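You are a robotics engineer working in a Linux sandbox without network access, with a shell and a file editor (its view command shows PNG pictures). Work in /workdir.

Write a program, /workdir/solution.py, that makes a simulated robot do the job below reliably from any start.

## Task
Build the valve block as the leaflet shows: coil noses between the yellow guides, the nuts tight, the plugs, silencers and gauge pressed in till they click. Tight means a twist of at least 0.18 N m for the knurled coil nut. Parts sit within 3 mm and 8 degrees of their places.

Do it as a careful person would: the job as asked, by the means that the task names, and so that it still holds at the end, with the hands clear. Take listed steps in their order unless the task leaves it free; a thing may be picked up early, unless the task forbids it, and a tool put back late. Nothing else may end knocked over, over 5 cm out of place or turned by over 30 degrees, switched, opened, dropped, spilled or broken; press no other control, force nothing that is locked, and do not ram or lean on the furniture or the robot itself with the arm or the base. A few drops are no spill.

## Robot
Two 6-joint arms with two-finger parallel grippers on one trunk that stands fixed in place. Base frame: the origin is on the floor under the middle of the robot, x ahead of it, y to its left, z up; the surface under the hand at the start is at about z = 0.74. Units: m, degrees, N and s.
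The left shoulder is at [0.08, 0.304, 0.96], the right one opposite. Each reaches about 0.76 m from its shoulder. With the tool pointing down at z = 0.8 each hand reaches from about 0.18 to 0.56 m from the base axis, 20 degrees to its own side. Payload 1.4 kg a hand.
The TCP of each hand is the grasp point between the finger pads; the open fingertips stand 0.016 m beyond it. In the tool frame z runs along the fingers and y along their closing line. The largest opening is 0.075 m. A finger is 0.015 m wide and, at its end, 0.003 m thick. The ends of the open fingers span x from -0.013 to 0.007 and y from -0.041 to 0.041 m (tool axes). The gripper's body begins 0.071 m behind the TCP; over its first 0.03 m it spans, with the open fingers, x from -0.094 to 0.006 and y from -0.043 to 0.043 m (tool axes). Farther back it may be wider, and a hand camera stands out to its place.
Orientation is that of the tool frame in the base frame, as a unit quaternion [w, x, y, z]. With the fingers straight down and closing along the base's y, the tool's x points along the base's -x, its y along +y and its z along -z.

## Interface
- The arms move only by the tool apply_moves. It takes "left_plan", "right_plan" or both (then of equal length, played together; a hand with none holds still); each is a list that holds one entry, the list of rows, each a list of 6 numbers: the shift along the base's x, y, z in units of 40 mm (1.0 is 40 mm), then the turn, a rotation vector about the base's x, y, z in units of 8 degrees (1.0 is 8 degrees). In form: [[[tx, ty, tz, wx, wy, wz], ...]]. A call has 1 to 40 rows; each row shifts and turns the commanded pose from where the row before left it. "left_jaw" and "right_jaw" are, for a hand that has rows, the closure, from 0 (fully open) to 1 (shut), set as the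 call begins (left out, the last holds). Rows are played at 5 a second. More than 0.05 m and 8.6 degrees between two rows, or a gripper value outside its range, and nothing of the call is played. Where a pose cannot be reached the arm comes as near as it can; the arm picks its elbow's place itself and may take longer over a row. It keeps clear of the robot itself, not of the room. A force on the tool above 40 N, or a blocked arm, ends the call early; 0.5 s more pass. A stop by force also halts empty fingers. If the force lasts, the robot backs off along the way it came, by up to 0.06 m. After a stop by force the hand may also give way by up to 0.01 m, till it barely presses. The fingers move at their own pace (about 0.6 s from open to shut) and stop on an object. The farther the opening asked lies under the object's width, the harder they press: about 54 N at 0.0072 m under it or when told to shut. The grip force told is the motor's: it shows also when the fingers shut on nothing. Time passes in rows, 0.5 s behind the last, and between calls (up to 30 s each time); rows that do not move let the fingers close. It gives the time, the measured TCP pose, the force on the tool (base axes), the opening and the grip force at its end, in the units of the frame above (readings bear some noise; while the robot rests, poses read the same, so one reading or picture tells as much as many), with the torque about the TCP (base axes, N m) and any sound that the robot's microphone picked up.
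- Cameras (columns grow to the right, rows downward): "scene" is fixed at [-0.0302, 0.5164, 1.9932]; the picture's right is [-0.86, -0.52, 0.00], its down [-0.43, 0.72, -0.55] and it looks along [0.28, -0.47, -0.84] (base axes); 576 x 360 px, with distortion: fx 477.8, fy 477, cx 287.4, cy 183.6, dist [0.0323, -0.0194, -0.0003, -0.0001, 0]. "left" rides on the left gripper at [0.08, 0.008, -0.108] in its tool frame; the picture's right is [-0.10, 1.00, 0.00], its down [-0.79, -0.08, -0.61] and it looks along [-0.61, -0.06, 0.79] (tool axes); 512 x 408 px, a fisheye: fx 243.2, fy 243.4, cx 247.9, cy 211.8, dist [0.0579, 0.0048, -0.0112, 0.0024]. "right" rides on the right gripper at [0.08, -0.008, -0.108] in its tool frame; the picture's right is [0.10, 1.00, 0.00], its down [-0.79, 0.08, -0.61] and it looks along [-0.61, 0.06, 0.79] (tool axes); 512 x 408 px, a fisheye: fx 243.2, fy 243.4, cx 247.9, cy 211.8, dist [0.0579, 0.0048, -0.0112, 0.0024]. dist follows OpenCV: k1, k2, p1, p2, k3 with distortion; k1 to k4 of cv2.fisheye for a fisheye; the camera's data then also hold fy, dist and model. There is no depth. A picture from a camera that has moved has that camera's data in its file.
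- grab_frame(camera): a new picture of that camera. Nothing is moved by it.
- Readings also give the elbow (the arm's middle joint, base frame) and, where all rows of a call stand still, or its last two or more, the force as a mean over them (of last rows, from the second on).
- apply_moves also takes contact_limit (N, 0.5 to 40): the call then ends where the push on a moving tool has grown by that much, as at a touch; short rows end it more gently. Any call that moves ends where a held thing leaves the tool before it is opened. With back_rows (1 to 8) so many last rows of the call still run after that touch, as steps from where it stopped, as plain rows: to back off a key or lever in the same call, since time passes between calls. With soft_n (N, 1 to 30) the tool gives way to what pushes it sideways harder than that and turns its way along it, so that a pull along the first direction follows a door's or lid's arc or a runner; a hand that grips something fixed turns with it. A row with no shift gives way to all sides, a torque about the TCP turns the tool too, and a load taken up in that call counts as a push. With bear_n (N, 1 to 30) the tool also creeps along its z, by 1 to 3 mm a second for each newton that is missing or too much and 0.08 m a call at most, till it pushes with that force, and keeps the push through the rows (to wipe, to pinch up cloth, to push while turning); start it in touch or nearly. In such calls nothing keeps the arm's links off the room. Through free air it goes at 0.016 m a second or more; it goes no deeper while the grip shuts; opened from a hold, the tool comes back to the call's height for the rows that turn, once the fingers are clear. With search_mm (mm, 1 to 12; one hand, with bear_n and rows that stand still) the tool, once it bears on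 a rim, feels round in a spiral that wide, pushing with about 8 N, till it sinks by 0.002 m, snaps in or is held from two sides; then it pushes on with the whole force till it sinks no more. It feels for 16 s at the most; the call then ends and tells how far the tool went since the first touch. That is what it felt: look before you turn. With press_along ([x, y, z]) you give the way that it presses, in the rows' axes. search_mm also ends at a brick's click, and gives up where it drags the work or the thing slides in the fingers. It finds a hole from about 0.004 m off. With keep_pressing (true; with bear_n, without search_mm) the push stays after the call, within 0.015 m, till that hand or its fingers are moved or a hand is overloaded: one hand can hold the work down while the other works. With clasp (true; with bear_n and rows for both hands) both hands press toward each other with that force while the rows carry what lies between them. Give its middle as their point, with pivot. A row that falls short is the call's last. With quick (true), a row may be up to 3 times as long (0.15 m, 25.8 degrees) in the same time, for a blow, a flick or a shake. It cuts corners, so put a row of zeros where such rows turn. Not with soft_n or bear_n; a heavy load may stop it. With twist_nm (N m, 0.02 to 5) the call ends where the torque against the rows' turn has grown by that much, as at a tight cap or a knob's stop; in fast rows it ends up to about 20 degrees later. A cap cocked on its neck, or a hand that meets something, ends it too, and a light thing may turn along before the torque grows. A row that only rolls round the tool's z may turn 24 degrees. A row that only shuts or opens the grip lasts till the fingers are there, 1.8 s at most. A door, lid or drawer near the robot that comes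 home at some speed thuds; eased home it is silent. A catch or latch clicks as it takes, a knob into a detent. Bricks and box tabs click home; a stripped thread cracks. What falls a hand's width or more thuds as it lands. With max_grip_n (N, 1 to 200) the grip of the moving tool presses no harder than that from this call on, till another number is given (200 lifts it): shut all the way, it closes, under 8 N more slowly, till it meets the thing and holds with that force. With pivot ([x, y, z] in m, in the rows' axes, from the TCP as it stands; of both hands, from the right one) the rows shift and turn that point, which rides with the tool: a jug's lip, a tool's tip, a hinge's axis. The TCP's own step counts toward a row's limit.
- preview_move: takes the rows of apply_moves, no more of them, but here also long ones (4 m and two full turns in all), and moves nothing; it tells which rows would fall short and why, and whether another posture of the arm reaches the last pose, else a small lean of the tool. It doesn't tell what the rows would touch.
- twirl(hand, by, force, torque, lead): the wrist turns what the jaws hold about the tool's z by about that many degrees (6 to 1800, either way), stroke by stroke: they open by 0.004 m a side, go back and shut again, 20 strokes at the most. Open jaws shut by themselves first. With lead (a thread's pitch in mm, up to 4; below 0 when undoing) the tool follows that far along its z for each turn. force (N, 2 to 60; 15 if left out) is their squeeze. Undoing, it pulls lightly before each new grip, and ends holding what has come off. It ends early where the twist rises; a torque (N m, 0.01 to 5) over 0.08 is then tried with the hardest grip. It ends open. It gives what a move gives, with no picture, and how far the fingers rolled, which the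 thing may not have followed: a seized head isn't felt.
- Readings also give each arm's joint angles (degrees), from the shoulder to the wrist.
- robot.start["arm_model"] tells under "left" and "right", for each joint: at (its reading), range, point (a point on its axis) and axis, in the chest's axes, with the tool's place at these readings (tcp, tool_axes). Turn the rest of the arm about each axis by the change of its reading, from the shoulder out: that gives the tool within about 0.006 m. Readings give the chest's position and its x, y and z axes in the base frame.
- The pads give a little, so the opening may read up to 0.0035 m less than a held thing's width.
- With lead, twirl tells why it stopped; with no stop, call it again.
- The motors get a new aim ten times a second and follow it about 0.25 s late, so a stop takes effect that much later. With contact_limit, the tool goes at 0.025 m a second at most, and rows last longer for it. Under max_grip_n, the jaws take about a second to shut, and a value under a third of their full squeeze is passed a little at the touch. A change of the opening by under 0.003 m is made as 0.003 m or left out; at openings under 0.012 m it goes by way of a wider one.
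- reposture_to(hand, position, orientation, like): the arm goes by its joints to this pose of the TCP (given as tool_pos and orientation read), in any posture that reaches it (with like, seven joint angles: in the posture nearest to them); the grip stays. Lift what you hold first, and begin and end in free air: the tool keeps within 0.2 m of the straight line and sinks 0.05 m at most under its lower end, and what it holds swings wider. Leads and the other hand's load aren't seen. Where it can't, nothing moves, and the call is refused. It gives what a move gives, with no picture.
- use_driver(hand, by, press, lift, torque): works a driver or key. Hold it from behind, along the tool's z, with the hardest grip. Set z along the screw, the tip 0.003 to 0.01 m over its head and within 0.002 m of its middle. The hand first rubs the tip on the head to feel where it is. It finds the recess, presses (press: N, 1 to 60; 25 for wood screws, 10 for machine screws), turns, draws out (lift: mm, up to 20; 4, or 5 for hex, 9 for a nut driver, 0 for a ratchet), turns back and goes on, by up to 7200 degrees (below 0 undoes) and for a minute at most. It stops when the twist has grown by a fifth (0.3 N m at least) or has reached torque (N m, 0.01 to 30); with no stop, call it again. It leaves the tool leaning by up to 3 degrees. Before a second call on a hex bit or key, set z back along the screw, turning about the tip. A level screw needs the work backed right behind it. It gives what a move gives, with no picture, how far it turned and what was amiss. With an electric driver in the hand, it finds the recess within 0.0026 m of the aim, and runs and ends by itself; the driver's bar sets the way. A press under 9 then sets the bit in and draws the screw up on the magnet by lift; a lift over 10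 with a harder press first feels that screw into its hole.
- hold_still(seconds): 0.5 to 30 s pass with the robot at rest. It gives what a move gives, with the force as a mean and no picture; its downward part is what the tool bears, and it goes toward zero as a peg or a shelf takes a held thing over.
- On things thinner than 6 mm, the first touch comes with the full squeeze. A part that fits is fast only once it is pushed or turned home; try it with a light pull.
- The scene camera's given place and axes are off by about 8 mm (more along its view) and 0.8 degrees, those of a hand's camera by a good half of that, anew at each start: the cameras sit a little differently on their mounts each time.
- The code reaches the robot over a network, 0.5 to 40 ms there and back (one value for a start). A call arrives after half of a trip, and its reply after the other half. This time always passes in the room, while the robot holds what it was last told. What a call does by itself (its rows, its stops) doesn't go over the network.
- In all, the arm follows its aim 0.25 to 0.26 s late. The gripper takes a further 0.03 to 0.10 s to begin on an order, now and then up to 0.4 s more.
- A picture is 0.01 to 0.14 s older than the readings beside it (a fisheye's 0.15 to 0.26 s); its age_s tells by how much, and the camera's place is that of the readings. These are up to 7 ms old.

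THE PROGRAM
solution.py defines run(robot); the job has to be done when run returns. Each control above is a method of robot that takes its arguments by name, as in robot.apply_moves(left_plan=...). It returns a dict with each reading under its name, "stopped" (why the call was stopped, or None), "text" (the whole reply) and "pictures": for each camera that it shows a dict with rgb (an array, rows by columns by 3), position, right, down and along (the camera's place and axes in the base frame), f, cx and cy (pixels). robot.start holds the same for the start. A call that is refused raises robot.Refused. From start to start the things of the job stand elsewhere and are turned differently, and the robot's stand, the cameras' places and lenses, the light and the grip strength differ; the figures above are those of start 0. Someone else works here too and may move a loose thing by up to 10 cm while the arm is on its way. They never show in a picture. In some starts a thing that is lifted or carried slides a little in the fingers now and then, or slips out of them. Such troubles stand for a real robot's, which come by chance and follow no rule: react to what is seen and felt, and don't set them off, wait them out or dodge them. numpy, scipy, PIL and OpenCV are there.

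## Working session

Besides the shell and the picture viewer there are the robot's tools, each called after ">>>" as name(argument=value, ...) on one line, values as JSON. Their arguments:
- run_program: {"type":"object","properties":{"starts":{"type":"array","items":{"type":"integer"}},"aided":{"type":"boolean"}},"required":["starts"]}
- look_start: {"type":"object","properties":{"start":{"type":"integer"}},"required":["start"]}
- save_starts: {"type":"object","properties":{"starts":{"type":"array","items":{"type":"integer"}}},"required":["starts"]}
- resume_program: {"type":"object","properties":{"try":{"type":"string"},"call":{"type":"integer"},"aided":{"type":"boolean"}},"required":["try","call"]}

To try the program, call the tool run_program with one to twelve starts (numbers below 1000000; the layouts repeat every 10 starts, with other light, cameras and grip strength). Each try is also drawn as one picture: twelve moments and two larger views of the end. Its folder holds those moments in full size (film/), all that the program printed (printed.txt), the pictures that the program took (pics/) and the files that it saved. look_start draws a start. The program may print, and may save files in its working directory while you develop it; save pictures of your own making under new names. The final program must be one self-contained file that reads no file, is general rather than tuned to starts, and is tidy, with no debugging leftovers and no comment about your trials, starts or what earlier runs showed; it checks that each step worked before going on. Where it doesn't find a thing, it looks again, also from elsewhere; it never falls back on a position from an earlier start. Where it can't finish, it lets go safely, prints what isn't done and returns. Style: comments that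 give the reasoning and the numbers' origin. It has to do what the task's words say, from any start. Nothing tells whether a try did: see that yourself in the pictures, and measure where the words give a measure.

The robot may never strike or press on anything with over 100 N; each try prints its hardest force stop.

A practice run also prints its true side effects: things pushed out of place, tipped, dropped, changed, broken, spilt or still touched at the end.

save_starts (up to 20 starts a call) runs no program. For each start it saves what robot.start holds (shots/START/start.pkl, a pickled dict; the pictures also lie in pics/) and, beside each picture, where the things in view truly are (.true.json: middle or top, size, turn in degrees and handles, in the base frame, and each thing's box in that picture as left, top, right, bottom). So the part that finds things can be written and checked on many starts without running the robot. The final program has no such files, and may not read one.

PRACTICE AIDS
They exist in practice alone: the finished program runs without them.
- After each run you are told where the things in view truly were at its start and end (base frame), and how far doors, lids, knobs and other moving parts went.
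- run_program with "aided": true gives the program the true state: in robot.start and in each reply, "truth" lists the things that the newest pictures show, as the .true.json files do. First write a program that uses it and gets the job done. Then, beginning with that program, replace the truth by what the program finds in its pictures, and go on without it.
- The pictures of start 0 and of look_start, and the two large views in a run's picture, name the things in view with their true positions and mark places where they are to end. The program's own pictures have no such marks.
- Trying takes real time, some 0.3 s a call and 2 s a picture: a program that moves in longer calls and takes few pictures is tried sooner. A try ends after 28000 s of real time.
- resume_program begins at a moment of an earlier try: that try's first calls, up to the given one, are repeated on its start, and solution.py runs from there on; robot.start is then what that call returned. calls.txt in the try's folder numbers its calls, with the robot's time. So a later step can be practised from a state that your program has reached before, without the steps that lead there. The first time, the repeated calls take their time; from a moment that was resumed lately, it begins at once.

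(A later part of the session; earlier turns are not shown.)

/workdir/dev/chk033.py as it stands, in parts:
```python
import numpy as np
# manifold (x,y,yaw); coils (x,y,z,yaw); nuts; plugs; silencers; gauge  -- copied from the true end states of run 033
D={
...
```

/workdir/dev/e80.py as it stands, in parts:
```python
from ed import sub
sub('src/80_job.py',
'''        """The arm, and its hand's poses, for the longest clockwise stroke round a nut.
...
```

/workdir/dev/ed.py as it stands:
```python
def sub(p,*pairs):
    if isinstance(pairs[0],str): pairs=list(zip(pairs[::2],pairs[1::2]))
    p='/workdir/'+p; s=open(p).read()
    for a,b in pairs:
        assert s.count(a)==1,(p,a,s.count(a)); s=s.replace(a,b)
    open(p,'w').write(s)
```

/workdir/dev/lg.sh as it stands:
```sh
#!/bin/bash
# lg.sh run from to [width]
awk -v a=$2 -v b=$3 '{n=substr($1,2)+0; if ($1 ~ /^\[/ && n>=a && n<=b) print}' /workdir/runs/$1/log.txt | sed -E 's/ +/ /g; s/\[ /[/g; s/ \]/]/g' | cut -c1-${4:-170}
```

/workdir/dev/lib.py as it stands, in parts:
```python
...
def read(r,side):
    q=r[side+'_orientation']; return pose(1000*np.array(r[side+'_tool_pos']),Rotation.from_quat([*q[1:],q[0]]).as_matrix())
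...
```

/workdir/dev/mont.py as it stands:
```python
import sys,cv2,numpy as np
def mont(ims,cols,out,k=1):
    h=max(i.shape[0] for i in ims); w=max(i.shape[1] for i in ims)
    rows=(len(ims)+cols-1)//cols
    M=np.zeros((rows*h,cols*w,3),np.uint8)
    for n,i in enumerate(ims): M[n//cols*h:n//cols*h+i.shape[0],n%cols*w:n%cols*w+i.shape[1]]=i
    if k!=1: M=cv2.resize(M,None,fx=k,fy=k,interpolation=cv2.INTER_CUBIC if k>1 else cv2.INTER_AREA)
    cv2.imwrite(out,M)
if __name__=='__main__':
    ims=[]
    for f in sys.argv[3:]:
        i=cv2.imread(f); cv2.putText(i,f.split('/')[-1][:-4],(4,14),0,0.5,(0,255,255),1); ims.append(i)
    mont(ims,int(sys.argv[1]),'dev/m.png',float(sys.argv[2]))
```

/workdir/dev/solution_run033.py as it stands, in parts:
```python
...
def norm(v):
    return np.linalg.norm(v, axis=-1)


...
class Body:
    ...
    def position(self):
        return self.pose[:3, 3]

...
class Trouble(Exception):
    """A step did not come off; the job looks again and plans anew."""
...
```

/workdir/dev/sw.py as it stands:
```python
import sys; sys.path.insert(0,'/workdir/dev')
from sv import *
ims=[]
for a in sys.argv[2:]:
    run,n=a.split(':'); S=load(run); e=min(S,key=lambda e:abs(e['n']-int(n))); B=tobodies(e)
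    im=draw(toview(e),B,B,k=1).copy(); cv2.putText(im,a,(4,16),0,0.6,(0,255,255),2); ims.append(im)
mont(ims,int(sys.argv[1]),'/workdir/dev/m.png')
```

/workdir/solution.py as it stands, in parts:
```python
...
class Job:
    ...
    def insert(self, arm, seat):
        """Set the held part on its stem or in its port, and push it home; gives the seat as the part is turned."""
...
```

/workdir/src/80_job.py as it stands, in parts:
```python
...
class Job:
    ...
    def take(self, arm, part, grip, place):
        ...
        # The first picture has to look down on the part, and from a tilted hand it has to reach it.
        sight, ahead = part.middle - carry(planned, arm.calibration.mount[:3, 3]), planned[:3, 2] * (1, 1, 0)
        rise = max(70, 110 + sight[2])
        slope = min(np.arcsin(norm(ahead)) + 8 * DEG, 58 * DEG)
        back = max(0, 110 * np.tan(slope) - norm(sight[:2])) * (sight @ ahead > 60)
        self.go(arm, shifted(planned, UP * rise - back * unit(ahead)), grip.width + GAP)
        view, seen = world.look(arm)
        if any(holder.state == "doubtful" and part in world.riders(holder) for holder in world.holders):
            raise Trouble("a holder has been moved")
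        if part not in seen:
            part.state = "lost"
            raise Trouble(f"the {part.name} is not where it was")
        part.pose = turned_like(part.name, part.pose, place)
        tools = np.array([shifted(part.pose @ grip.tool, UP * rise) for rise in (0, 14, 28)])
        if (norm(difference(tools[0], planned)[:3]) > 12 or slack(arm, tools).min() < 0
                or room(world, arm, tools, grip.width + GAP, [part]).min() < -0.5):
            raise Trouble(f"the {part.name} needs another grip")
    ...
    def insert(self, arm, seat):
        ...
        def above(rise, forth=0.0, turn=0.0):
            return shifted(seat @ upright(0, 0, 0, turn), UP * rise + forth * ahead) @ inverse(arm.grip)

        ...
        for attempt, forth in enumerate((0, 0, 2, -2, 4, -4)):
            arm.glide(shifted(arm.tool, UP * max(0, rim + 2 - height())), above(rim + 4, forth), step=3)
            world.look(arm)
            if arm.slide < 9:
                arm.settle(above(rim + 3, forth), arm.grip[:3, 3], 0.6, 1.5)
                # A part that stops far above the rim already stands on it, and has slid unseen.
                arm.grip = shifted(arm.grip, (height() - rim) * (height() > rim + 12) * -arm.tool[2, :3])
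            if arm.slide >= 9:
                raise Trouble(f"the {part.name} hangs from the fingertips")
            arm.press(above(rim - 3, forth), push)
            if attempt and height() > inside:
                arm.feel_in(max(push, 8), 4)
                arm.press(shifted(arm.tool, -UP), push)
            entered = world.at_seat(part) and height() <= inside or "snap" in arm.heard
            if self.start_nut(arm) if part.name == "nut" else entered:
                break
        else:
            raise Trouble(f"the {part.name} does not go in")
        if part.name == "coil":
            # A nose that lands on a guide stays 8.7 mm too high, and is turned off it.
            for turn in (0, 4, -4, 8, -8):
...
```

```bash
cd /workdir && bash dev/lg.sh 034_start104 52 88 170 | grep -v "stops so far\|head pan" | awk 'NR<26 || NR>34'; echo; n=$(grep "insert left" runs/034_start104/log.txt | tail -1 | sed -E 's/^\[ *([0-9]+).*/\1/'); bash dev/lg.sh 034_start104 $n $((n+14)) 170 | grep -v "stops so far\|head pan"
```

```text
[53 122] look ma0.66/1175 seen 0 sh-1.00 tool [569.3 52.5 851.2] ERR [-1.7 -3.1 -2.6] tilt 0 TRUE [0.2 0.4 -0.6] yaw 0 
[53 122] MEASURE coil -0.1 sh 0.79 ERR [0.1 -0.4 0.5] tilt 0 TRUE [0.2 0.4 -0.6] yaw 0
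[53 122] fit_part coil [543. 0. 803.]
[53 122] fetch coil [543. 0. 803.]
[53 122] take left coil w24 tilt40 [490. 307. 750.]
[54 126] play l 16 tool [484.6 308.9 842.5] F [6. -0.5 -0.4] w 35.2
[56 127] look so0.72/75 co0.83/175 co0.93/132 nu1.00/11 nu0.73/44 nu0.64/72 ma0.53/1306 seen 4 sh0.93 tool [484.6 308.6 842.2] ERR [-1.8 -2.1 0.] tilt 0 
[57 130] play l 8 tool [484. 311.9 805.4] F [0. -0.1 0.5] w 35.2
[59 131] look co0.79/174 co0.93/132 nu0.50/76 nu0.68/77 ma0.62/1208 so0.77/90 seen 4 sh0.93 tool [483.6 311.7 806.1] ERR [-1.4 -2. 0.1] tilt 0 
[60 134] play l 7 tool [485.3 311.7 778.7] F [-0.1 0.1 0.3] w 35.2
[61 135] restate [-0.2 0.2 -2.] dq 0.3 elbow 103
[63 136] look co0.79/168 co0.78/127 nu0.59/76 nu0.55/71 ma0.69/1030 so0.75/105 seen 4 sh0.78 tool [485.2 312. 777.1] ERR [-1.2 -1.9 0.4] tilt 0 
[64 138] play l 4 tool [484. 312.1 776.] F [0. 0.3 1.] w 35.2
[65 139] play l 4 tool [482.4 311.8 772.4] F [-1. -0.3 1.5] w 35.2
[66 141] play l 4 tool [482.8 312.6 771.8] F [1.5 -0.1 0.1] w 35.2
[67 142] play l 4 tool [483. 312.3 771.9] F [-1.1 0.3 -0.6] w 35.2
[68 143] play l 4 tool [483.6 312.3 772.6] F [-0.7 0.9 -0.6] w 35.2
[69 144] play l 1 tool [483.9 312. 772.5] F [-0.9 -0.7 -0.7] w 23.1
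[70 146] play l 8 tool [479.9 310.6 789.] F [1.1 1. -2.1] w 23.1
[70 146] insert left [543. 0. 803.]
[70 146] carry_to left [543. 0. 803.] 53.5 0
[71 152] play l 23 foot [0.5 -2. 53.7] lean [-0.2 0.4] yaw -0.3 F [-4.1 1.6 -0.1] w 23.1
[73 153] look ma0.74/1323 seen 1 sh0.60 foot [-2. -2.9 50.4] lean [-0. 2.7] yaw -0.3 ERR [0.4 -0.5 2.3] tilt 3 TRUE [-2.4 -1.7 48.4] yaw 0 grip [12.2 0.1 20.3]
[74 155] play l 7 foot [-0.3 -3.2 37.3] lean [-0.2 0.9] yaw -0.0 F [-0.1 -0.5 -0.8] w 23.1
[76 156] look ma0.72/1267 seen 1 sh0.61 foot [-0.8 -2.6 37.4] lean [-0.2 0.9] yaw -0.0 ERR [0.2 -0.5 2.1] tilt 5 TRUE [-1. -1.9 35.4] yaw 0 grip [12.2 0.1 20.3]
[83 170] press [539. 3. 826.] 8
[84 173] play l 14 foot [-1. -1.4 11.9] lean [-0.2 0.2] yaw 3.8 F [0.8 0.5 6.2] w 23.1
[84 173] press [539. 3. 826.] 8
[85 177] play l 17 foot [0.2 -1.1 11.] lean [0.4 -0.6] yaw -3.6 F [7.3 -4.3 5.1] w 23.1
[85 177] press [539. 2. 826.] 8
[86 182] play l 21 foot [-0.4 -1.2 10.2] lean [0.4 0.1] yaw 6.7 F [-0.1 1.6 4.9] w 23.1
[86 182] press [539. 3. 826.] 8
[87 187] play l 23 foot [-0.2 -1. 9.6] lean [-0.4 0.6] yaw -6.3 F [-2. 1.6 5.5] w 23.1
[87 187] TROUBLE the coil does not go down 
[87 187] recover
[88 190] play l 10 foot [-0.9 -3.5 44.1] lean [-0.5 1.7] yaw -5.8 F [1.4 -0.6 -0.1] w 23.1
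[88 190] set_aside left
[88 190] set_down left [280. 330. 740.]
[88 190] carry_to left [280. 330. 740.] 20

[1041 2215] play l 8 tool [276.4 1.3 795.6] F [-0.5 0.5 -2.1] w 38.5
[1041 2215] insert left [605. 101. 773.]
[1041 2215] carry_to left [605. 101. 773.] 28 0
[1042 2222] play l 28 foot [5.9 -10. 16.8] lean [-0.7 1.8] yaw 0.0 F [-9.6 3.9 -0.7] w 38.5
[1045 2224] look ma0.48/654 seen 1 sh0.82 foot [8.8 -5.8 16.9] lean [-0.4 0.8] yaw -0.0 ERR [0.6 1.8 0.3] tilt 1 TRUE [8.1 -7.3 16.6] yaw -177 grip [22.6 -0. 28.6]
[1046 2227] play l 7 foot [2.2 -3.4 16.] lean [-0.3 0.6] yaw -0.0 F [-0.8 0. -0.1] w 38.5
[1048 2228] look ma0.56/593 seen 1 sh0.81 foot [2.6 -2.6 15.6] lean [-0.3 0.8] yaw 0.0 ERR [-0.4 1.4 -0.] tilt 1 TRUE [2.9 -3.8 15.6] yaw -176 grip [22.6 0. 28.6]
[1049 2230] play l 4 foot [1. -1.2 14.2] lean [-0.1 0.3] yaw 0.0 F [-0.8 0. -0.6] w 38.5
[1050 2232] play l 4 foot [0.8 -0.2 15.3] lean [-0.1 0.1] yaw -0.0 F [-1.5 1.8 0.] w 38.5
[1051 2233] play l 4 foot [0.7 -0.2 15.5] lean [-0.1 0.] yaw 0.0 F [-0.4 -0.5 -0.8] w 38.5
[1052 2234] play l 4 foot [0.6 -0.3 15.6] lean [-0.1 0.] yaw 0.0 F [-0.7 0.4 -0.8] w 38.5
[1053 2236] play l 4 foot [1.1 -2.4 14.5] lean [-0.1 0.6] yaw 0.0 F [-2.9 0.7 -0.4] w 38.5
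[1053 2236] press [602. 102. 821.] 6
[1054 2238] play l 12 foot [-0.6 -1.6 12.7] lean [-0.2 0.2] yaw 0.0 F [0.7 -1. 3.1] w 38.5
[1055 2240] play l 5 foot [0.8 -1.8 14.6] lean [-0.4 0.8] yaw -0.0 F [-1.8 1.4 -1.2] w 38.5
```

```bash
cd /workdir && bash dev/lg.sh 034_start103 174 186 200 | grep -v "stops so far\|head pan"; python3 dev/sw.py 2 034_start103:178 034_start103:182
```

```text
[175 348] look nu0.89/82 nu0.94/83 ma0.70/1077 seen 2 sh-1.00 tool [498.2 166. 854.7] ERR [0.3 -1. -0.6] tilt 0 TRUE [-0.5 0.1 -0.6] yaw 0 
[175 348] MEASURE coil -0.2 sh 0.79 ERR [0.3 -0.1 0.4] tilt 0 TRUE [-0.5 0.1 -0.6] yaw 0
[175 348] fit_part nut [520. 52. 832.]
[175 348] fetch nut [520. 52. 832.]
[175 348] take left nut w25.6 tilt-5 [518. 349. 750.]
[176 354] play l 22 tool [519.6 347.1 844.8] F [0. -1.8 0.8] w 35.4
[178 356] FINDHOLDER solenoid holder True [562.5 409.4 740.]
[178 356] look so0.40/129 nu0.60/72 nu0.57/58 nu0.94/71 ma0.85/236 seen 3 sh0.85 tool [519.2 345.2 845.7] ERR [2.8 1.9 0.1] tilt 0 
[178 356] TROUBLE a holder has been moved 
[178 356] recover
[179 359] play l 1 tool [519.6 344.9 845.9] F [-1. -0.6 -0.7] w 46.2
[180 360] play l 6 tool [519.2 344.8 870.2] F [-0.4 -1.2 -0.6] w 46.2
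[180 360] fit_part nut [520. 52. 832.]
[180 360] fetch nut [520. 52. 832.]
[180 360] inspect solenoid holder
[180 360] look_at 230 0
[181 367] play l 16 tool [537.7 392.6 874.7] F [-1.9 -0.7 0.] w 75.1
[183 368] look so0.62/199 nu0.85/73 nu0.85/73 nu0.67/73 ma0.70/388 seen 3 sh0.85 tool [538.1 393.1 874.1] ERR [1. 2.7 0.1] tilt 0 
[183 368] take left nut w25.6 tilt-5 [513. 451. 750.]
[184 372] play l 16 tool [514. 450.4 841.6] F [-3.4 -0.9 -0.9] w 37.0
[186 374] look so0.57/158 nu0.85/73 nu0.87/63 nu0.69/72 ma0.71/7 seen 3 sh0.69 tool [514. 450.5 841.4] ERR [3.3 2.8 0.1] tilt 0 
```

View /workdir/dev/m.png

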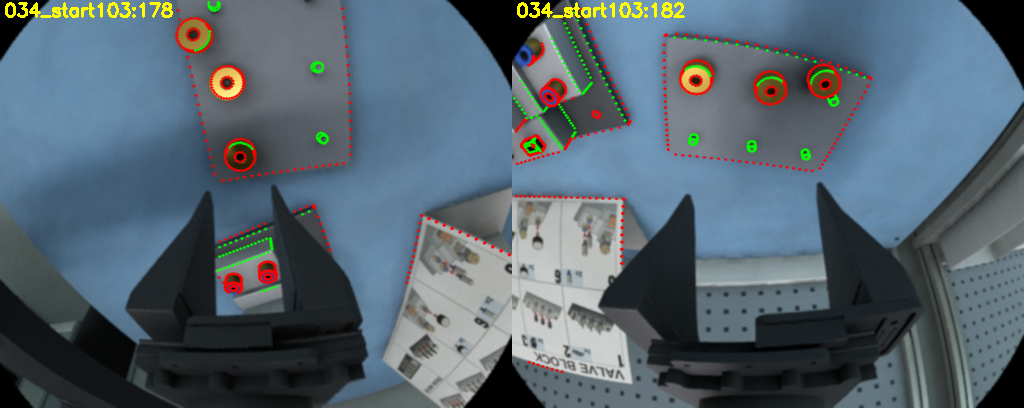

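```bash
cd /workdir && cat > dev/e81.py <<'EOF'
from ed import sub
sub('src/80_job.py',
'"a holder has been moved"','"a holder may have been moved"',
'''                raise Trouble(f"the {part.name} hangs from the fingertips")
''','''                raise Trouble(f"the {part.name} hangs from the fingertips")
            # At the end of its reach the arm may fall short, and feeling finds a hole from only 4 mm off.
            if norm((above(rim, forth) @ arm.grip)[:2, 3] - part.position[:2]) > 5:
                continue
''')
EOF
PYTHONPATH=dev python3 dev/e81.py && python3 dev/build.py && diff dev/solution_run033.py solution.py; awk 'length>120' solution.py | wc -l; python3 -c "import solution"; cp solution.py dev/solution_run035.py
```

```text
2267 lines
1946c1946
<             raise Trouble("a holder has been moved")
---
>             raise Trouble("a holder may have been moved")
2072a2073,2075
>             # At the end of its reach the arm may fall short, and feeling finds a hole from only 4 mm off.
>             if norm((above(rim, forth) @ arm.grip)[:2, 3] - part.position[:2]) > 5:
>                 continue
2114c2117
<         """The arm, and its hand's poses, for the longest clockwise stroke round a nut.
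---
>         """The longest clockwise stroke round a nut: the arm, its hand's poses, and the one to come and go by.
2118c2121
<         best = (-np.inf, None, None)
---
>         choices = []
2125,2128c2128,2133
<                 merit = count * np.cos(grip.tilt * DEG) * (1.3 if arm is self.working else 1)
<                 merit /= 1 + mishaps_near(self.world, stroke).max()
<                 best = max(best, (merit, arm, stroke), key=lambda entry: entry[0])
<         if best[1] is None or len(best[2]) < 3:
---
>                 # A stroke begins near a joint's limit, so the hand comes and goes where it can rise straight.
>                 doors = np.flatnonzero(slack(arm, pose(UP * 30) @ stroke) > DEG)
>                 if count >= 3 and len(doors):
>                     merit = count * np.cos(grip.tilt * DEG) * (1.3 if arm is self.working else 1)
>                     choices.append((merit / (1 + mishaps_near(self.world, stroke).max()), arm, stroke, doors[0]))
>         if not choices:
2130c2135
<         return best[1:]
---
>         return max(choices, key=lambda choice: choice[0])[1:]
2157c2162
<         arm, tools = self.strokes(nut, seat)
---
>         arm, tools, door = self.strokes(nut, seat)
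2159,2160d2163
<         # The stroke begins near a joint's limit, so the hand comes and goes where it can rise straight.
<         door = (slack(arm, pose(UP * 30) @ tools) > DEG).argmax()
0
```

>>> run_program(starts=[110,111,112,113,114,115,116,117,118,119], aided=false)

```text
start 110: the program ran to its end; ended at 1454 s after 738 calls; force stops 0; side effects: none; picture: runs/035_start110/film.png
truly, at the start (base frame, m): valve manifold middle [0.448, -0.192, 0.791], turned 7.0 degrees; solenoid coil middle [0.538, 0.142, 0.765], turned -73.0 degrees; solenoid coil middle [0.555, 0.085, 0.765], turned -73.0 degrees; solenoid coil middle [0.572, 0.027, 0.765], turned -73.0 degrees; knurled coil nut middle [0.474, 0.123, 0.758], turned -73.0 degrees; knurled coil nut middle [0.492, 0.066, 0.758], turned -73.0 degrees; knurled coil nut middle [0.509, 0.023, 0.759], turned 107.0 degrees; indicator plug middle [0.455, -0.372, 0.764], turned -90.0 degrees; indicator plug middle [0.445, -0.417, 0.764], turned -118.0 degrees; indicator plug middle [0.443, -0.496, 0.764], turned 96.0 degrees; silencer middle [0.521, -0.372, 0.773], turned -90.0 degrees; silencer middle [0.522, -0.432, 0.773], turned -90.0 degrees; pressure gauge middle [0.522, -0.492, 0.771], turned -90.0 degrees; fittings holder middle [0.492, -0.432, 0.752], turned -90.0 degrees; solenoid holder middle [0.526, 0.076, 0.749], turned -73.0 degrees
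truly, at the end (base frame, m): valve manifold middle [0.448, -0.192, 0.791], turned 7.0 degrees; solenoid coil middle [0.503, -0.165, 0.817], turned 7.0 degrees; solenoid coil middle [0.445, -0.172, 0.817], turned 7.0 degrees; solenoid coil middle [0.388, -0.18, 0.817], turned 7.0 degrees; knurled coil nut middle [0.387, -0.174, 0.84], turned -47.0 degrees; knurled coil nut middle [0.502, -0.159, 0.84], turned -38.0 degrees; knurled coil nut middle [0.445, -0.166, 0.84], turned -97.0 degrees; indicator plug middle [0.51, -0.222, 0.795], turned -173.0 degrees; indicator plug middle [0.453, -0.23, 0.794], turned 8.0 degrees; indicator plug middle [0.395, -0.237, 0.794], turned -172.0 degrees; silencer middle [0.564, -0.174, 0.796], turned -71.0 degrees; silencer middle [0.559, -0.134, 0.796], turned -18.0 degrees; pressure gauge middle [0.328, -0.186, 0.794], turned -79.0 degrees; solenoid holder middle [0.526, 0.076, 0.749], turned -73.0 degrees; fittings holder middle [0.492, -0.432, 0.752], turned -90.0 degrees

start 111: the program ran to its end; ended at 1709 s after 850 calls; force stops 0; side effects: none; picture: runs/035_start111/film.png
truly, at the start (base frame, m): valve manifold middle [0.53, 0.104, 0.791], turned 99.0 degrees; solenoid coil middle [0.598, 0.462, 0.765], turned -70.0 degrees; solenoid coil middle [0.618, 0.406, 0.765], turned -70.0 degrees; solenoid coil middle [0.639, 0.349, 0.765], turned -70.0 degrees; knurled coil nut middle [0.541, 0.462, 0.758], turned -47.0 degrees; knurled coil nut middle [0.556, 0.383, 0.758], turned -70.0 degrees; knurled coil nut middle [0.577, 0.327, 0.758], turned -70.0 degrees; indicator plug middle [0.435, -0.125, 0.764], turned -74.0 degrees; indicator plug middle [0.452, -0.182, 0.764], turned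 -74.0 degrees; indicator plug middle [0.469, -0.24, 0.764], turned -74.0 degrees; silencer middle [0.498, -0.106, 0.773], turned -74.0 degrees; silencer middle [0.515, -0.163, 0.773], turned -74.0 degrees; pressure gauge middle [0.532, -0.221, 0.771], turned -74.0 degrees; fittings holder middle [0.486, -0.172, 0.752], turned -74.0 degrees
truly, at the end (base frame, m): valve manifold middle [0.53, 0.104, 0.791], turned 99.0 degrees; solenoid coil middle [0.519, 0.043, 0.817], turned 101.0 degrees; solenoid coil middle [0.501, 0.158, 0.817], turned 98.0 degrees; solenoid coil middle [0.51, 0.101, 0.817], turned 98.0 degrees; knurled coil nut middle [0.504, 0.1, 0.84], turned 111.0 degrees; knurled coil nut middle [0.513, 0.042, 0.84], turned 75.0 degrees; knurled coil nut middle [0.496, 0.157, 0.84], turned -105.0 degrees; indicator plug middle [0.576, 0.052, 0.795], turned -81.0 degrees; indicator plug middle [0.568, 0.11, 0.794], turned -82.0 degrees; indicator plug middle [0.559, 0.167, 0.794], turned 98.0 degrees; silencer middle [0.509, 0.22, 0.796], turned -119.0 degrees; silencer middle [0.47, 0.214, 0.796], turned -77.0 degrees; pressure gauge middle [0.526, -0.016, 0.794], turned -8.0 degrees; fittings holder middle [0.486, -0.172, 0.752], turned -74.0 degrees
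Trouble: a holder may have been moved

start 112: the program ran to its end; ended at 1374 s after 652 calls; force stops 0; side effects: none; picture: runs/035_start112/film.png
truly, at the start (base frame, m): valve manifold middle [0.439, -0.182, 0.791], turned -2.0 degrees; solenoid coil middle [0.453, 0.282, 0.765], turned -66.0 degrees; solenoid coil middle [0.477, 0.227, 0.765], turned -66.0 degrees; solenoid coil middle [0.502, 0.172, 0.765], turned -66.0 degrees; knurled coil nut middle [0.393, 0.255, 0.758], turned -66.0 degrees; knurled coil nut middle [0.403, 0.189, 0.758], turned 56.0 degrees; knurled coil nut middle [0.425, 0.133, 0.758], turned 112.0 degrees; indicator plug middle [0.432, -0.316, 0.764], turned -80.0 degrees; indicator plug middle [0.442, -0.375, 0.764], turned -80.0 degrees; indicator plug middle [0.452, -0.434, 0.764], turned -80.0 degrees; silencer middle [0.497, -0.305, 0.773], turned -80.0 degrees; silencer middle [0.507, -0.364, 0.773], turned -80.0 degrees; pressure gauge middle [0.517, -0.423, 0.771], turned -80.0 degrees; solenoid holder middle [0.45, 0.215, 0.749], turned -66.0 degrees; fittings holder middle [0.477, -0.369, 0.752], turned -80.0 degrees
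truly, at the end (base frame, m): valve manifold middle [0.439, -0.182, 0.791], turned -2.0 degrees; solenoid coil middle [0.381, -0.159, 0.817], turned -3.0 degrees; solenoid coil middle [0.439, -0.161, 0.817], turned -3.0 degrees; solenoid coil middle [0.497, -0.164, 0.817], turned -2.0 degrees; knurled coil nut middle [0.44, -0.156, 0.84], turned -58.0 degrees; knurled coil nut middle [0.498, -0.158, 0.84], turned 74.0 degrees; knurled coil nut middle [0.382, -0.153, 0.84], turned 128.0 degrees; indicator plug middle [0.495, -0.222, 0.794], turned -3.0 degrees; indicator plug middle [0.379, -0.217, 0.794], turned -2.0 degrees; indicator plug middle [0.437, -0.219, 0.794], turned -2.0 degrees; silencer middle [0.558, -0.143, 0.796], turned 15.0 degrees; silencer middle [0.557, -0.183, 0.796], turned -137.0 degrees; pressure gauge middle [0.322, -0.155, 0.794], turned 31.0 degrees; solenoid holder middle [0.45, 0.215, 0.749], turned -66.0 degrees; fittings holder middle [0.477, -0.369, 0.752], turned -80.0 degrees

start 113: the program ran to its end; ended at 1719 s after 845 calls; force stops 0; side effects: none; picture: runs/035_start113/film.png
truly, at the start (base frame, m): valve manifold middle [0.548, 0.109, 0.791], turned 94.0 degrees; solenoid coil middle [0.649, 0.446, 0.765], turned -103.0 degrees; solenoid coil middle [0.636, 0.388, 0.765], turned -103.0 degrees; solenoid coil middle [0.622, 0.329, 0.765], turned -103.0 degrees; knurled coil nut middle [0.564, 0.447, 0.758], turned -176.0 degrees; knurled coil nut middle [0.571, 0.403, 0.758], turned -103.0 degrees; knurled coil nut middle [0.558, 0.344, 0.758], turned -103.0 degrees; indicator plug middle [0.443, -0.126, 0.764], turned -77.0 degrees; indicator plug middle [0.441, -0.204, 0.764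], turned 158.0 degrees; indicator plug middle [0.469, -0.243, 0.764], turned -77.0 degrees; silencer middle [0.507, -0.112, 0.773], turned -77.0 degrees; silencer middle [0.521, -0.17, 0.773], turned -77.0 degrees; pressure gauge middle [0.534, -0.229, 0.771], turned -77.0 degrees; fittings holder middle [0.491, -0.177, 0.752], turned -77.0 degrees
truly, at the end (base frame, m): valve manifold middle [0.548, 0.109, 0.791], turned 94.0 degrees; solenoid coil middle [0.528, 0.107, 0.817], turned 95.0 degrees; solenoid coil middle [0.524, 0.166, 0.817], turned 94.0 degrees; solenoid coil middle [0.532, 0.049, 0.817], turned 96.0 degrees; knurled coil nut middle [0.519, 0.165, 0.84], turned -3.0 degrees; knurled coil nut middle [0.526, 0.049, 0.84], turned -126.0 degrees; knurled coil nut middle [0.522, 0.107, 0.84], turned -136.0 degrees; indicator plug middle [0.586, 0.112, 0.794], turned -86.0 degrees; indicator plug middle [0.59, 0.053, 0.795], turned 93.0 degrees; indicator plug middle [0.582, 0.169, 0.794], turned 94.0 degrees; silencer middle [0.538, 0.226, 0.796], turned -109.0 degrees; silencer middle [0.498, 0.224, 0.796], turned -27.0 degrees; pressure gauge middle [0.534, -0.01, 0.794], turned -6.0 degrees; fittings holder middle [0.491, -0.177, 0.752], turned -77.0 degrees; solenoid holder middle [0.607, 0.395, 0.749], turned -103.0 degrees

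start 114: the program ran to its end; ended at 2167 s after 1009 calls; force stops 0; side effects: none; picture: runs/035_start114/film.png
truly, at the start (base frame, m): valve manifold middle [0.546, -0.014, 0.791], turned -127.0 degrees; solenoid coil middle [0.544, 0.328, 0.765], turned -158.0 degrees; solenoid coil middle [0.523, 0.284, 0.765], turned -122.0 degrees; solenoid coil middle [0.491, 0.233, 0.765], turned -122.0 degrees; knurled coil nut middle [0.499, 0.369, 0.758], turned -122.0 degrees; knurled coil nut middle [0.448, 0.321, 0.758], turned 79.0 degrees; knurled coil nut middle [0.435, 0.268, 0.758], turned -122.0 degrees; indicator plug middle [0.561, -0.243, 0.764], turned -99.0 degrees; indicator plug middle [0.552, -0.302, 0.764], turned -99.0 degrees; indicator plug middle [0.543, -0.361, 0.764], turned -99.0 degrees; silencer middle [0.627, -0.253, 0.773], turned -99.0 degrees; silencer middle [0.617, -0.313, 0.773], turned -99.0 degrees; pressure gauge middle [0.608, -0.372, 0.771], turned -99.0 degrees; solenoid holder middle [0.498, 0.299, 0.749], turned -122.0 degrees; fittings holder middle [0.588, -0.308, 0.752], turned -99.0 degrees
truly, at the end (base frame, m): valve manifold middle [0.547, -0.014, 0.791], turned -127.0 degrees; solenoid coil middle [0.528, -0.072, 0.817], turned -125.0 degrees; solenoid coil middle [0.563, -0.026, 0.817], turned -125.0 degrees; solenoid coil middle [0.597, 0.02, 0.817], turned -128.0 degrees; knurled coil nut middle [0.602, 0.017, 0.84], turned -176.0 degrees; knurled coil nut middle [0.567, -0.03, 0.84], turned -18.0 degrees; knurled coil nut middle [0.532, -0.076, 0.84], turned 167.0 degrees; indicator plug middle [0.551, 0.055, 0.794], turned -127.0 degrees; indicator plug middle [0.481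, -0.038, 0.794], turned -127.0 degrees; indicator plug middle [0.516, 0.008, 0.795], turned -127.0 degrees; silencer middle [0.478, -0.11, 0.796], turned 8.0 degrees; silencer middle [0.51, -0.134, 0.796], turned -133.0 degrees; pressure gauge middle [0.635, 0.067, 0.794], turned 57.0 degrees; solenoid holder middle [0.498, 0.3, 0.749], turned -122.0 degrees; fittings holder middle [0.587, -0.308, 0.752], turned -99.0 degrees
Trouble: the part slipped out of the fingers

start 115: the program ran to its end; ended at 2067 s after 983 calls; force stops 0; side effects: none; picture: runs/035_start115/film.png
truly, at the start (base frame, m): valve manifold middle [0.557, 0.02, 0.791], turned -144.0 degrees; solenoid coil middle [0.531, 0.372, 0.765], turned -64.0 degrees; solenoid coil middle [0.557, 0.318, 0.765], turned -64.0 degrees; solenoid coil middle [0.583, 0.264, 0.765], turned -64.0 degrees; knurled coil nut middle [0.471, 0.344, 0.758], turned -64.0 degrees; knurled coil nut middle [0.497, 0.29, 0.758], turned -64.0 degrees; knurled coil nut middle [0.499, 0.243, 0.758], turned 47.0 degrees; indicator plug middle [0.443, -0.22, 0.764], turned -100.0 degrees; indicator plug middle [0.423, -0.259, 0.764], turned 97.0 degrees; indicator plug middle [0.421, -0.338, 0.764], turned -100.0 degrees; silencer middle [0.508, -0.232, 0.773], turned -100.0 degrees; silencer middle [0.497, -0.291, 0.773], turned -100.0 degrees; pressure gauge middle [0.486, -0.35, 0.771], turned -100.0 degrees; fittings holder middle [0.467, -0.285, 0.752], turned -100.0 degrees; solenoid holder middle [0.53, 0.305, 0.749], turned -64.0 degrees
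truly, at the end (base frame, m): valve manifold middle [0.557, 0.02, 0.791], turned -144.0 degrees; solenoid coil middle [0.569, 0.004, 0.817], turned -146.0 degrees; solenoid coil middle [0.523, -0.031, 0.817], turned -141.0 degrees; solenoid coil middle [0.615, 0.039, 0.817], turned -144.0 degrees; knurled coil nut middle [0.619, 0.034, 0.84], turned -114.0 degrees; knurled coil nut middle [0.573, -0.001, 0.84], turned -85.0 degrees; knurled coil nut middle [0.526, -0.035, 0.84], turned 85.0 degrees; indicator plug middle [0.488, 0.016, 0.794], turned -144.0 degrees; indicator plug middle [0.581, 0.085, 0.795], turned 36.0 degrees; indicator plug middle [0.534, 0.051, 0.794], turned -144.0 degrees; silencer middle [0.488, -0.085, 0.796], turned -11.0 degrees; silencer middle [0.464, -0.052, 0.796], turned -80.0 degrees; pressure gauge middle [0.665, 0.073, 0.794], turned 148.0 degrees; fittings holder middle [0.467, -0.285, 0.752], turned -100.0 degrees; solenoid holder middle [0.529, 0.305, 0.749], turned -64.0 degrees

start 116: the program ran to its end; ended at 1591 s after 711 calls; force stops 0; side effects: none; picture: runs/035_start116/film.png
truly, at the start (base frame, m): valve manifold middle [0.454, -0.18, 0.791], turned 157.0 degrees; solenoid coil middle [0.565, 0.172, 0.765], turned -59.0 degrees; solenoid coil middle [0.586, 0.11, 0.765], turned -116.0 degrees; solenoid coil middle [0.627, 0.069, 0.765], turned -59.0 degrees; knurled coil nut middle [0.514, 0.153, 0.759], turned -87.0 degrees; knurled coil nut middle [0.539, 0.087, 0.758], turned -59.0 degrees; knurled coil nut middle [0.57, 0.035, 0.758], turned -59.0 degrees; indicator plug middle [0.442, -0.346, 0.764], turned 161.0 degrees; indicator plug middle [0.425, -0.403, 0.764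], turned -89.0 degrees; indicator plug middle [0.426, -0.463, 0.764], turned -89.0 degrees; silencer middle [0.489, -0.342, 0.773], turned -89.0 degrees; silencer middle [0.489, -0.386, 0.773], turned -47.0 degrees; pressure gauge middle [0.492, -0.462, 0.771], turned -89.0 degrees; fittings holder middle [0.461, -0.403, 0.752], turned -89.0 degrees; solenoid holder middle [0.57, 0.105, 0.749], turned -59.0 degrees
truly, at the end (base frame, m): valve manifold middle [0.454, -0.18, 0.791], turned 157.0 degrees; solenoid coil middle [0.446, -0.198, 0.817], turned 157.0 degrees; solenoid coil middle [0.5, -0.221, 0.817], turned 157.0 degrees; solenoid coil middle [0.393, -0.175, 0.817], turned 158.0 degrees; knurled coil nut middle [0.391, -0.181, 0.84], turned -88.0 degrees; knurled coil nut middle [0.444, -0.204, 0.84], turned -60.0 degrees; knurled coil nut middle [0.498, -0.226, 0.84], turned -42.0 degrees; indicator plug middle [0.522, -0.167, 0.795], turned 157.0 degrees; indicator plug middle [0.469, -0.145, 0.795], turned -23.0 degrees; indicator plug middle [0.415, -0.122, 0.795], turned -23.0 degrees; silencer middle [0.344, -0.137, 0.796], turned 48.0 degrees; silencer middle [0.329, -0.174, 0.796], turned -20.0 degrees; pressure gauge middle [0.555, -0.245, 0.794], turned -3.0 degrees; fittings holder middle [0.46, -0.403, 0.752], turned -89.0 degrees; solenoid holder middle [0.57, 0.106, 0.749], turned -59.0 degrees

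start 117: the program ran to its end; ended at 1906 s after 910 calls; force stops 0; side effects: none; picture: runs/035_start117/film.png
truly, at the start (base frame, m): valve manifold middle [0.585, 0.125, 0.791], turned -167.0 degrees; solenoid coil middle [0.599, 0.459, 0.765], turned -114.0 degrees; solenoid coil middle [0.575, 0.404, 0.765], turned -114.0 degrees; solenoid coil middle [0.55, 0.35, 0.765], turned -114.0 degrees; knurled coil nut middle [0.523, 0.483, 0.758], turned -18.0 degrees; knurled coil nut middle [0.514, 0.431, 0.758], turned -114.0 degrees; knurled coil nut middle [0.49, 0.376, 0.758], turned -114.0 degrees; indicator plug middle [0.522, -0.077, 0.764], turned -118.0 degrees; indicator plug middle [0.493, -0.13, 0.764], turned -118.0 degrees; indicator plug middle [0.465, -0.183, 0.764], turned -118.0 degrees; silencer middle [0.58, -0.109, 0.773], turned -118.0 degrees; silencer middle [0.558, -0.177, 0.773], turned -102.0 degrees; pressure gauge middle [0.523, -0.214, 0.771], turned -118.0 degrees; solenoid holder middle [0.547, 0.417, 0.749], turned -114.0 degrees; fittings holder middle [0.525, -0.147, 0.752], turned -118.0 degrees
truly, at the end (base frame, m): valve manifold middle [0.585, 0.125, 0.791], turned -167.0 degrees; solenoid coil middle [0.533, 0.093, 0.817], turned -165.0 degrees; solenoid coil middle [0.59, 0.106, 0.817], turned -165.0 degrees; solenoid coil middle [0.646, 0.119, 0.817], turned -165.0 degrees; knurled coil nut middle [0.534, 0.087, 0.84], turned -82.0 degrees; knurled coil nut middle [0.59, 0.1, 0.84], turned 159.0 degrees; knurled coil nut middle [0.647, 0.113, 0.84], turned 143.0 degrees; indicator plug middle [0.576, 0.162, 0.794], turned -167.0 degrees; indicator plug middle [0.519, 0.149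, 0.794], turned -167.0 degrees; indicator plug middle [0.632, 0.175, 0.794], turned -167.0 degrees; silencer middle [0.47, 0.096, 0.796], turned -95.0 degrees; silencer middle [0.479, 0.057, 0.796], turned -17.0 degrees; pressure gauge middle [0.705, 0.131, 0.794], turned -129.0 degrees; fittings holder middle [0.525, -0.147, 0.752], turned -118.0 degrees; solenoid holder middle [0.547, 0.417, 0.749], turned -114.0 degrees

start 118: the program ran to its end; ended at 1424 s after 649 calls; force stops 0; side effects: none; picture: runs/035_start118/film.png
truly, at the start (base frame, m): valve manifold middle [0.404, -0.239, 0.791], turned -179.0 degrees; solenoid coil middle [0.447, 0.153, 0.765], turned -53.0 degrees; solenoid coil middle [0.483, 0.105, 0.765], turned -53.0 degrees; solenoid coil middle [0.521, 0.036, 0.765], turned 81.0 degrees; knurled coil nut middle [0.394, 0.113, 0.758], turned -53.0 degrees; knurled coil nut middle [0.432, 0.052, 0.759], turned 114.0 degrees; knurled coil nut middle [0.467, 0.018, 0.758], turned -53.0 degrees; indicator plug middle [0.367, -0.372, 0.764], turned -79.0 degrees; indicator plug middle [0.356, -0.417, 0.764], turned 15.0 degrees; indicator plug middle [0.389, -0.49, 0.764], turned -79.0 degrees; silencer middle [0.432, -0.36, 0.773], turned -79.0 degrees; silencer middle [0.443, -0.419, 0.773], turned -79.0 degrees; pressure gauge middle [0.454, -0.478, 0.771], turned -79.0 degrees; fittings holder middle [0.413, -0.425, 0.752], turned -79.0 degrees; solenoid holder middle [0.459, 0.087, 0.749], turned -53.0 degrees
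truly, at the end (base frame, m): valve manifold middle [0.404, -0.239, 0.791], turned -179.0 degrees; solenoid coil middle [0.462, -0.258, 0.817], turned -179.0 degrees; solenoid coil middle [0.404, -0.259, 0.817], turned -179.0 degrees; solenoid coil middle [0.346, -0.26, 0.817], turned -179.0 degrees; knurled coil nut middle [0.405, -0.265, 0.84], turned -47.0 degrees; knurled coil nut middle [0.463, -0.264, 0.84], turned -114.0 degrees; knurled coil nut middle [0.347, -0.266, 0.84], turned -134.0 degrees; indicator plug middle [0.403, -0.201, 0.795], turned 1.0 degrees; indicator plug middle [0.346, -0.202, 0.794], turned 1.0 degrees; indicator plug middle [0.461, -0.2, 0.795], turned 1.0 degrees; silencer middle [0.287, -0.284, 0.796], turned 63.0 degrees; silencer middle [0.286, -0.244, 0.796], turned 119.0 degrees; pressure gauge middle [0.523, -0.259, 0.794], turned -120.0 degrees; fittings holder middle [0.413, -0.425, 0.752], turned -79.0 degrees; solenoid holder middle [0.459, 0.087, 0.749], turned -53.0 degrees
Trouble: a holder may have been moved
Trouble: a holder may have been moved

start 119: the program ran to its end; ended at 1553 s after 749 calls; force stops 0; side effects: none; picture: runs/035_start119/film.png
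truly, at the start (base frame, m): valve manifold middle [0.5, -0.156, 0.791], turned 158.0 degrees; solenoid coil middle [0.572, 0.2, 0.765], turned -102.0 degrees; solenoid coil middle [0.559, 0.142, 0.765], turned -102.0 degrees; solenoid coil middle [0.546, 0.083, 0.765], turned -102.0 degrees; knurled coil nut middle [0.507, 0.214, 0.758], turned -102.0 degrees; knurled coil nut middle [0.494, 0.156, 0.758], turned -102.0 degrees; knurled coil nut middle [0.49, 0.112, 0.758], turned 72.0 degrees; indicator plug middle [0.574, -0.334, 0.764], turned -89.0 degrees; indicator plug middle [0.574, -0.394, 0.764], turned -89.0 degrees; indicator plug middle [0.575, -0.454, 0.764], turned -89.0 degrees; silencer middle [0.64, -0.333, 0.773], turned -89.0 degrees; silencer middle [0.64, -0.393, 0.773], turned -89.0 degrees; pressure gauge middle [0.641, -0.453, 0.771], turned -89.0 degrees; solenoid holder middle [0.529, 0.148, 0.749], turned -102.0 degrees
truly, at the end (base frame, m): valve manifold middle [0.5, -0.156, 0.791], turned 158.0 degrees; solenoid coil middle [0.438, -0.153, 0.817], turned 158.0 degrees; solenoid coil middle [0.492, -0.175, 0.817], turned 158.0 degrees; solenoid coil middle [0.545, -0.197, 0.817], turned 158.0 degrees; knurled coil nut middle [0.436, -0.159, 0.84], turned -127.0 degrees; knurled coil nut middle [0.49, -0.18, 0.84], turned 128.0 degrees; knurled coil nut middle [0.544, -0.202, 0.84], turned 77.0 degrees; indicator plug middle [0.567, -0.142, 0.794], turned -22.0 degrees; indicator plug middle [0.513, -0.121, 0.794], turned -22.0 degrees; indicator plug middle [0.46, -0.099, 0.794], turned -23.0 degrees; silencer middle [0.374, -0.152, 0.796], turned -134.0 degrees; silencer middle [0.389, -0.115, 0.796], turned -104.0 degrees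; pressure gauge middle [0.601, -0.22, 0.794], turned -74.0 degrees; solenoid holder middle [0.529, 0.148, 0.749], turned -102.0 degrees
```

```bash
cd /workdir && cmp solution.py runs/035_start110/solution.py && echo "solution.py is the file that was tried" && python3 - <<'EOF'
src=open('dev/chk033.py').read()
D='''D={
110:((448,-192,7),[(503,-165,817,7),(445,-172,817,7),(388,-180,817,7)],[(387,-174,840),(502,-159,840),(445,-166,840)],[(510,-222,795,-173),(453,-230,794,8),(395,-237,794,-172)],[(564,-174,796),(559,-134,796)],[(328,-186,794)]),
111:((530,104,99),[(519,43,817,101),(501,158,817,98),(510,101,817,98)],[(504,100,840),(513,42,840),(496,157,840)],[(576,52,795,-81),(568,110,794,-82),(559,167,794,98)],[(509,220,796),(470,214,796)],[(526,-16,794)]),
112:((439,-182,-2),[(381,-159,817,-3),(439,-161,817,-3),(497,-164,817,-2)],[(440,-156,840),(498,-158,840),(382,-153,840)],[(495,-222,794,-3),(379,-217,794,-2),(437,-219,794,-2)],[(558,-143,796),(557,-183,796)],[(322,-155,794)]),
113:((548,109,94),[(528,107,817,95),(524,166,817,94),(532,49,817,96)],[(519,165,840),(526,49,840),(522,107,840)],[(586,112,794,-86),(590,53,795,93),(582,169,794,94)],[(538,226,796),(498,224,796)],[(534,-10,794)]),
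114:((547,-14,-127),[(528,-72,817,-125),(563,-26,817,-125),(597,20,817,-128)],[(602,17,840),(567,-30,840),(532,-76,840)],[(551,55,794,-127),(481,-38,794,-127),(516,8,795,-127)],[(478,-110,796),(510,-134,796)],[(635,67,794)]),
115:((557,20,-144),[(569,4,817,-146),(523,-31,817,-141),(615,39,817,-144)],[(619,34,840),(573,-1,840),(526,-35,840)],[(488,16,794,-144),(581,85,795,36),(534,51,794,-144)],[(488,-85,796),(464,-52,796)],[(665,73,794)]),
116:((454,-180,157),[(446,-198,817,157),(500,-221,817,157),(393,-175,817,158)],[(391,-181,840),(444,-204,840),(498,-226,840)],[(522,-167,795,157),(469,-145,795,-23),(415,-122,795,-23)],[(344,-137,796),(329,-174,796)],[(555,-245,794)]),
117:((585,125,-167),[(533,93,817,-165),(590,106,817,-165),(646,119,817,-165)],[(534,87,840),(590,100,840),(647,113,840)],[(576,162,794,-167),(519,149,794,-167),(632,175,794,-167)],[(470,96,796),(479,57,796)],[(705,131,794)]),
118:((404,-239,-179),[(462,-258,817,-179),(404,-259,817,-179),(346,-260,817,-179)],[(405,-265,840),(463,-264,840),(347,-266,840)],[(403,-201,795,1),(346,-202,794,1),(461,-200,795,1)],[(287,-284,796),(286,-244,796)],[(523,-259,794)]),
119:((500,-156,158),[(438,-153,817,158),(492,-175,817,158),(545,-197,817,158)],[(436,-159,840),(490,-180,840),(544,-202,840)],[(567,-142,794,-22),(513,-121,794,-22),(460,-99,794,-23)],[(374,-152,796),(389,-115,796)],[(601,-220,794)]),
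}
'''
exec('import numpy as np\n'+D+src[src.index('V=(-58'):])
import cv2,glob,sys
sys.path.insert(0,'dev')
from mont import mont
ims=[]
for s in range(110,120):
    im=cv2.imread(sorted(glob.glob(f'runs/035_start{s}/film/11_*'))[0]); im=cv2.resize(im,(432,270),interpolation=cv2.INTER_AREA); cv2.putText(im,str(s),(4,18),0,0.6,(0,255,255),2); ims.append(im)
mont(ims,4,'dev/m.png')
EOF
cat runs/035_start11*/printed.txt
```

```text
solution.py is the file that was tried
110 coil 1.0 yaw 0 | nut 1.0 | plug 0.7 yaw(mod180) 1 flipped 2 | sil 1.4 | gauge 1.5
111 coil 0.6 yaw 2 | nut 1.0 | plug 0.9 yaw(mod180) 1 flipped 2 | sil 1.1 | gauge 0.7
112 coil 1.1 yaw 1 | nut 0.8 | plug 1.2 yaw(mod180) 1 flipped 0 | sil 0.7 | gauge 0.8
113 coil 0.7 yaw 2 | nut 1.2 | plug 0.8 yaw(mod180) 1 flipped 1 | sil 1.6 | gauge 0.4
114 coil 1.1 yaw 2 | nut 1.0 | plug 1.1 yaw(mod180) 0 flipped 0 | sil 0.5 | gauge 0.7
115 coil 1.5 yaw 3 | nut 1.2 | plug 0.7 yaw(mod180) 0 flipped 1 | sil 1.5 | gauge 1.6
116 coil 1.0 yaw 1 | nut 1.2 | plug 0.7 yaw(mod180) 0 flipped 2 | sil 0.9 | gauge 1.8
117 coil 0.8 yaw 2 | nut 1.0 | plug 1.0 yaw(mod180) 0 flipped 0 | sil 0.8 | gauge 1.0
118 coil 0.4 yaw 0 | nut 0.6 | plug 0.7 yaw(mod180) 0 flipped 3 | sil 0.6 | gauge 0.5
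119 coil 1.3 yaw 0 | nut 0.6 | plug 1.3 yaw(mod180) 1 flipped 3 | sil 0.5 | gauge 0.8
Trouble: a holder may have been moved
Trouble: the part slipped out of the fingers
Trouble: a holder may have been moved
Trouble: a holder may have been moved
```

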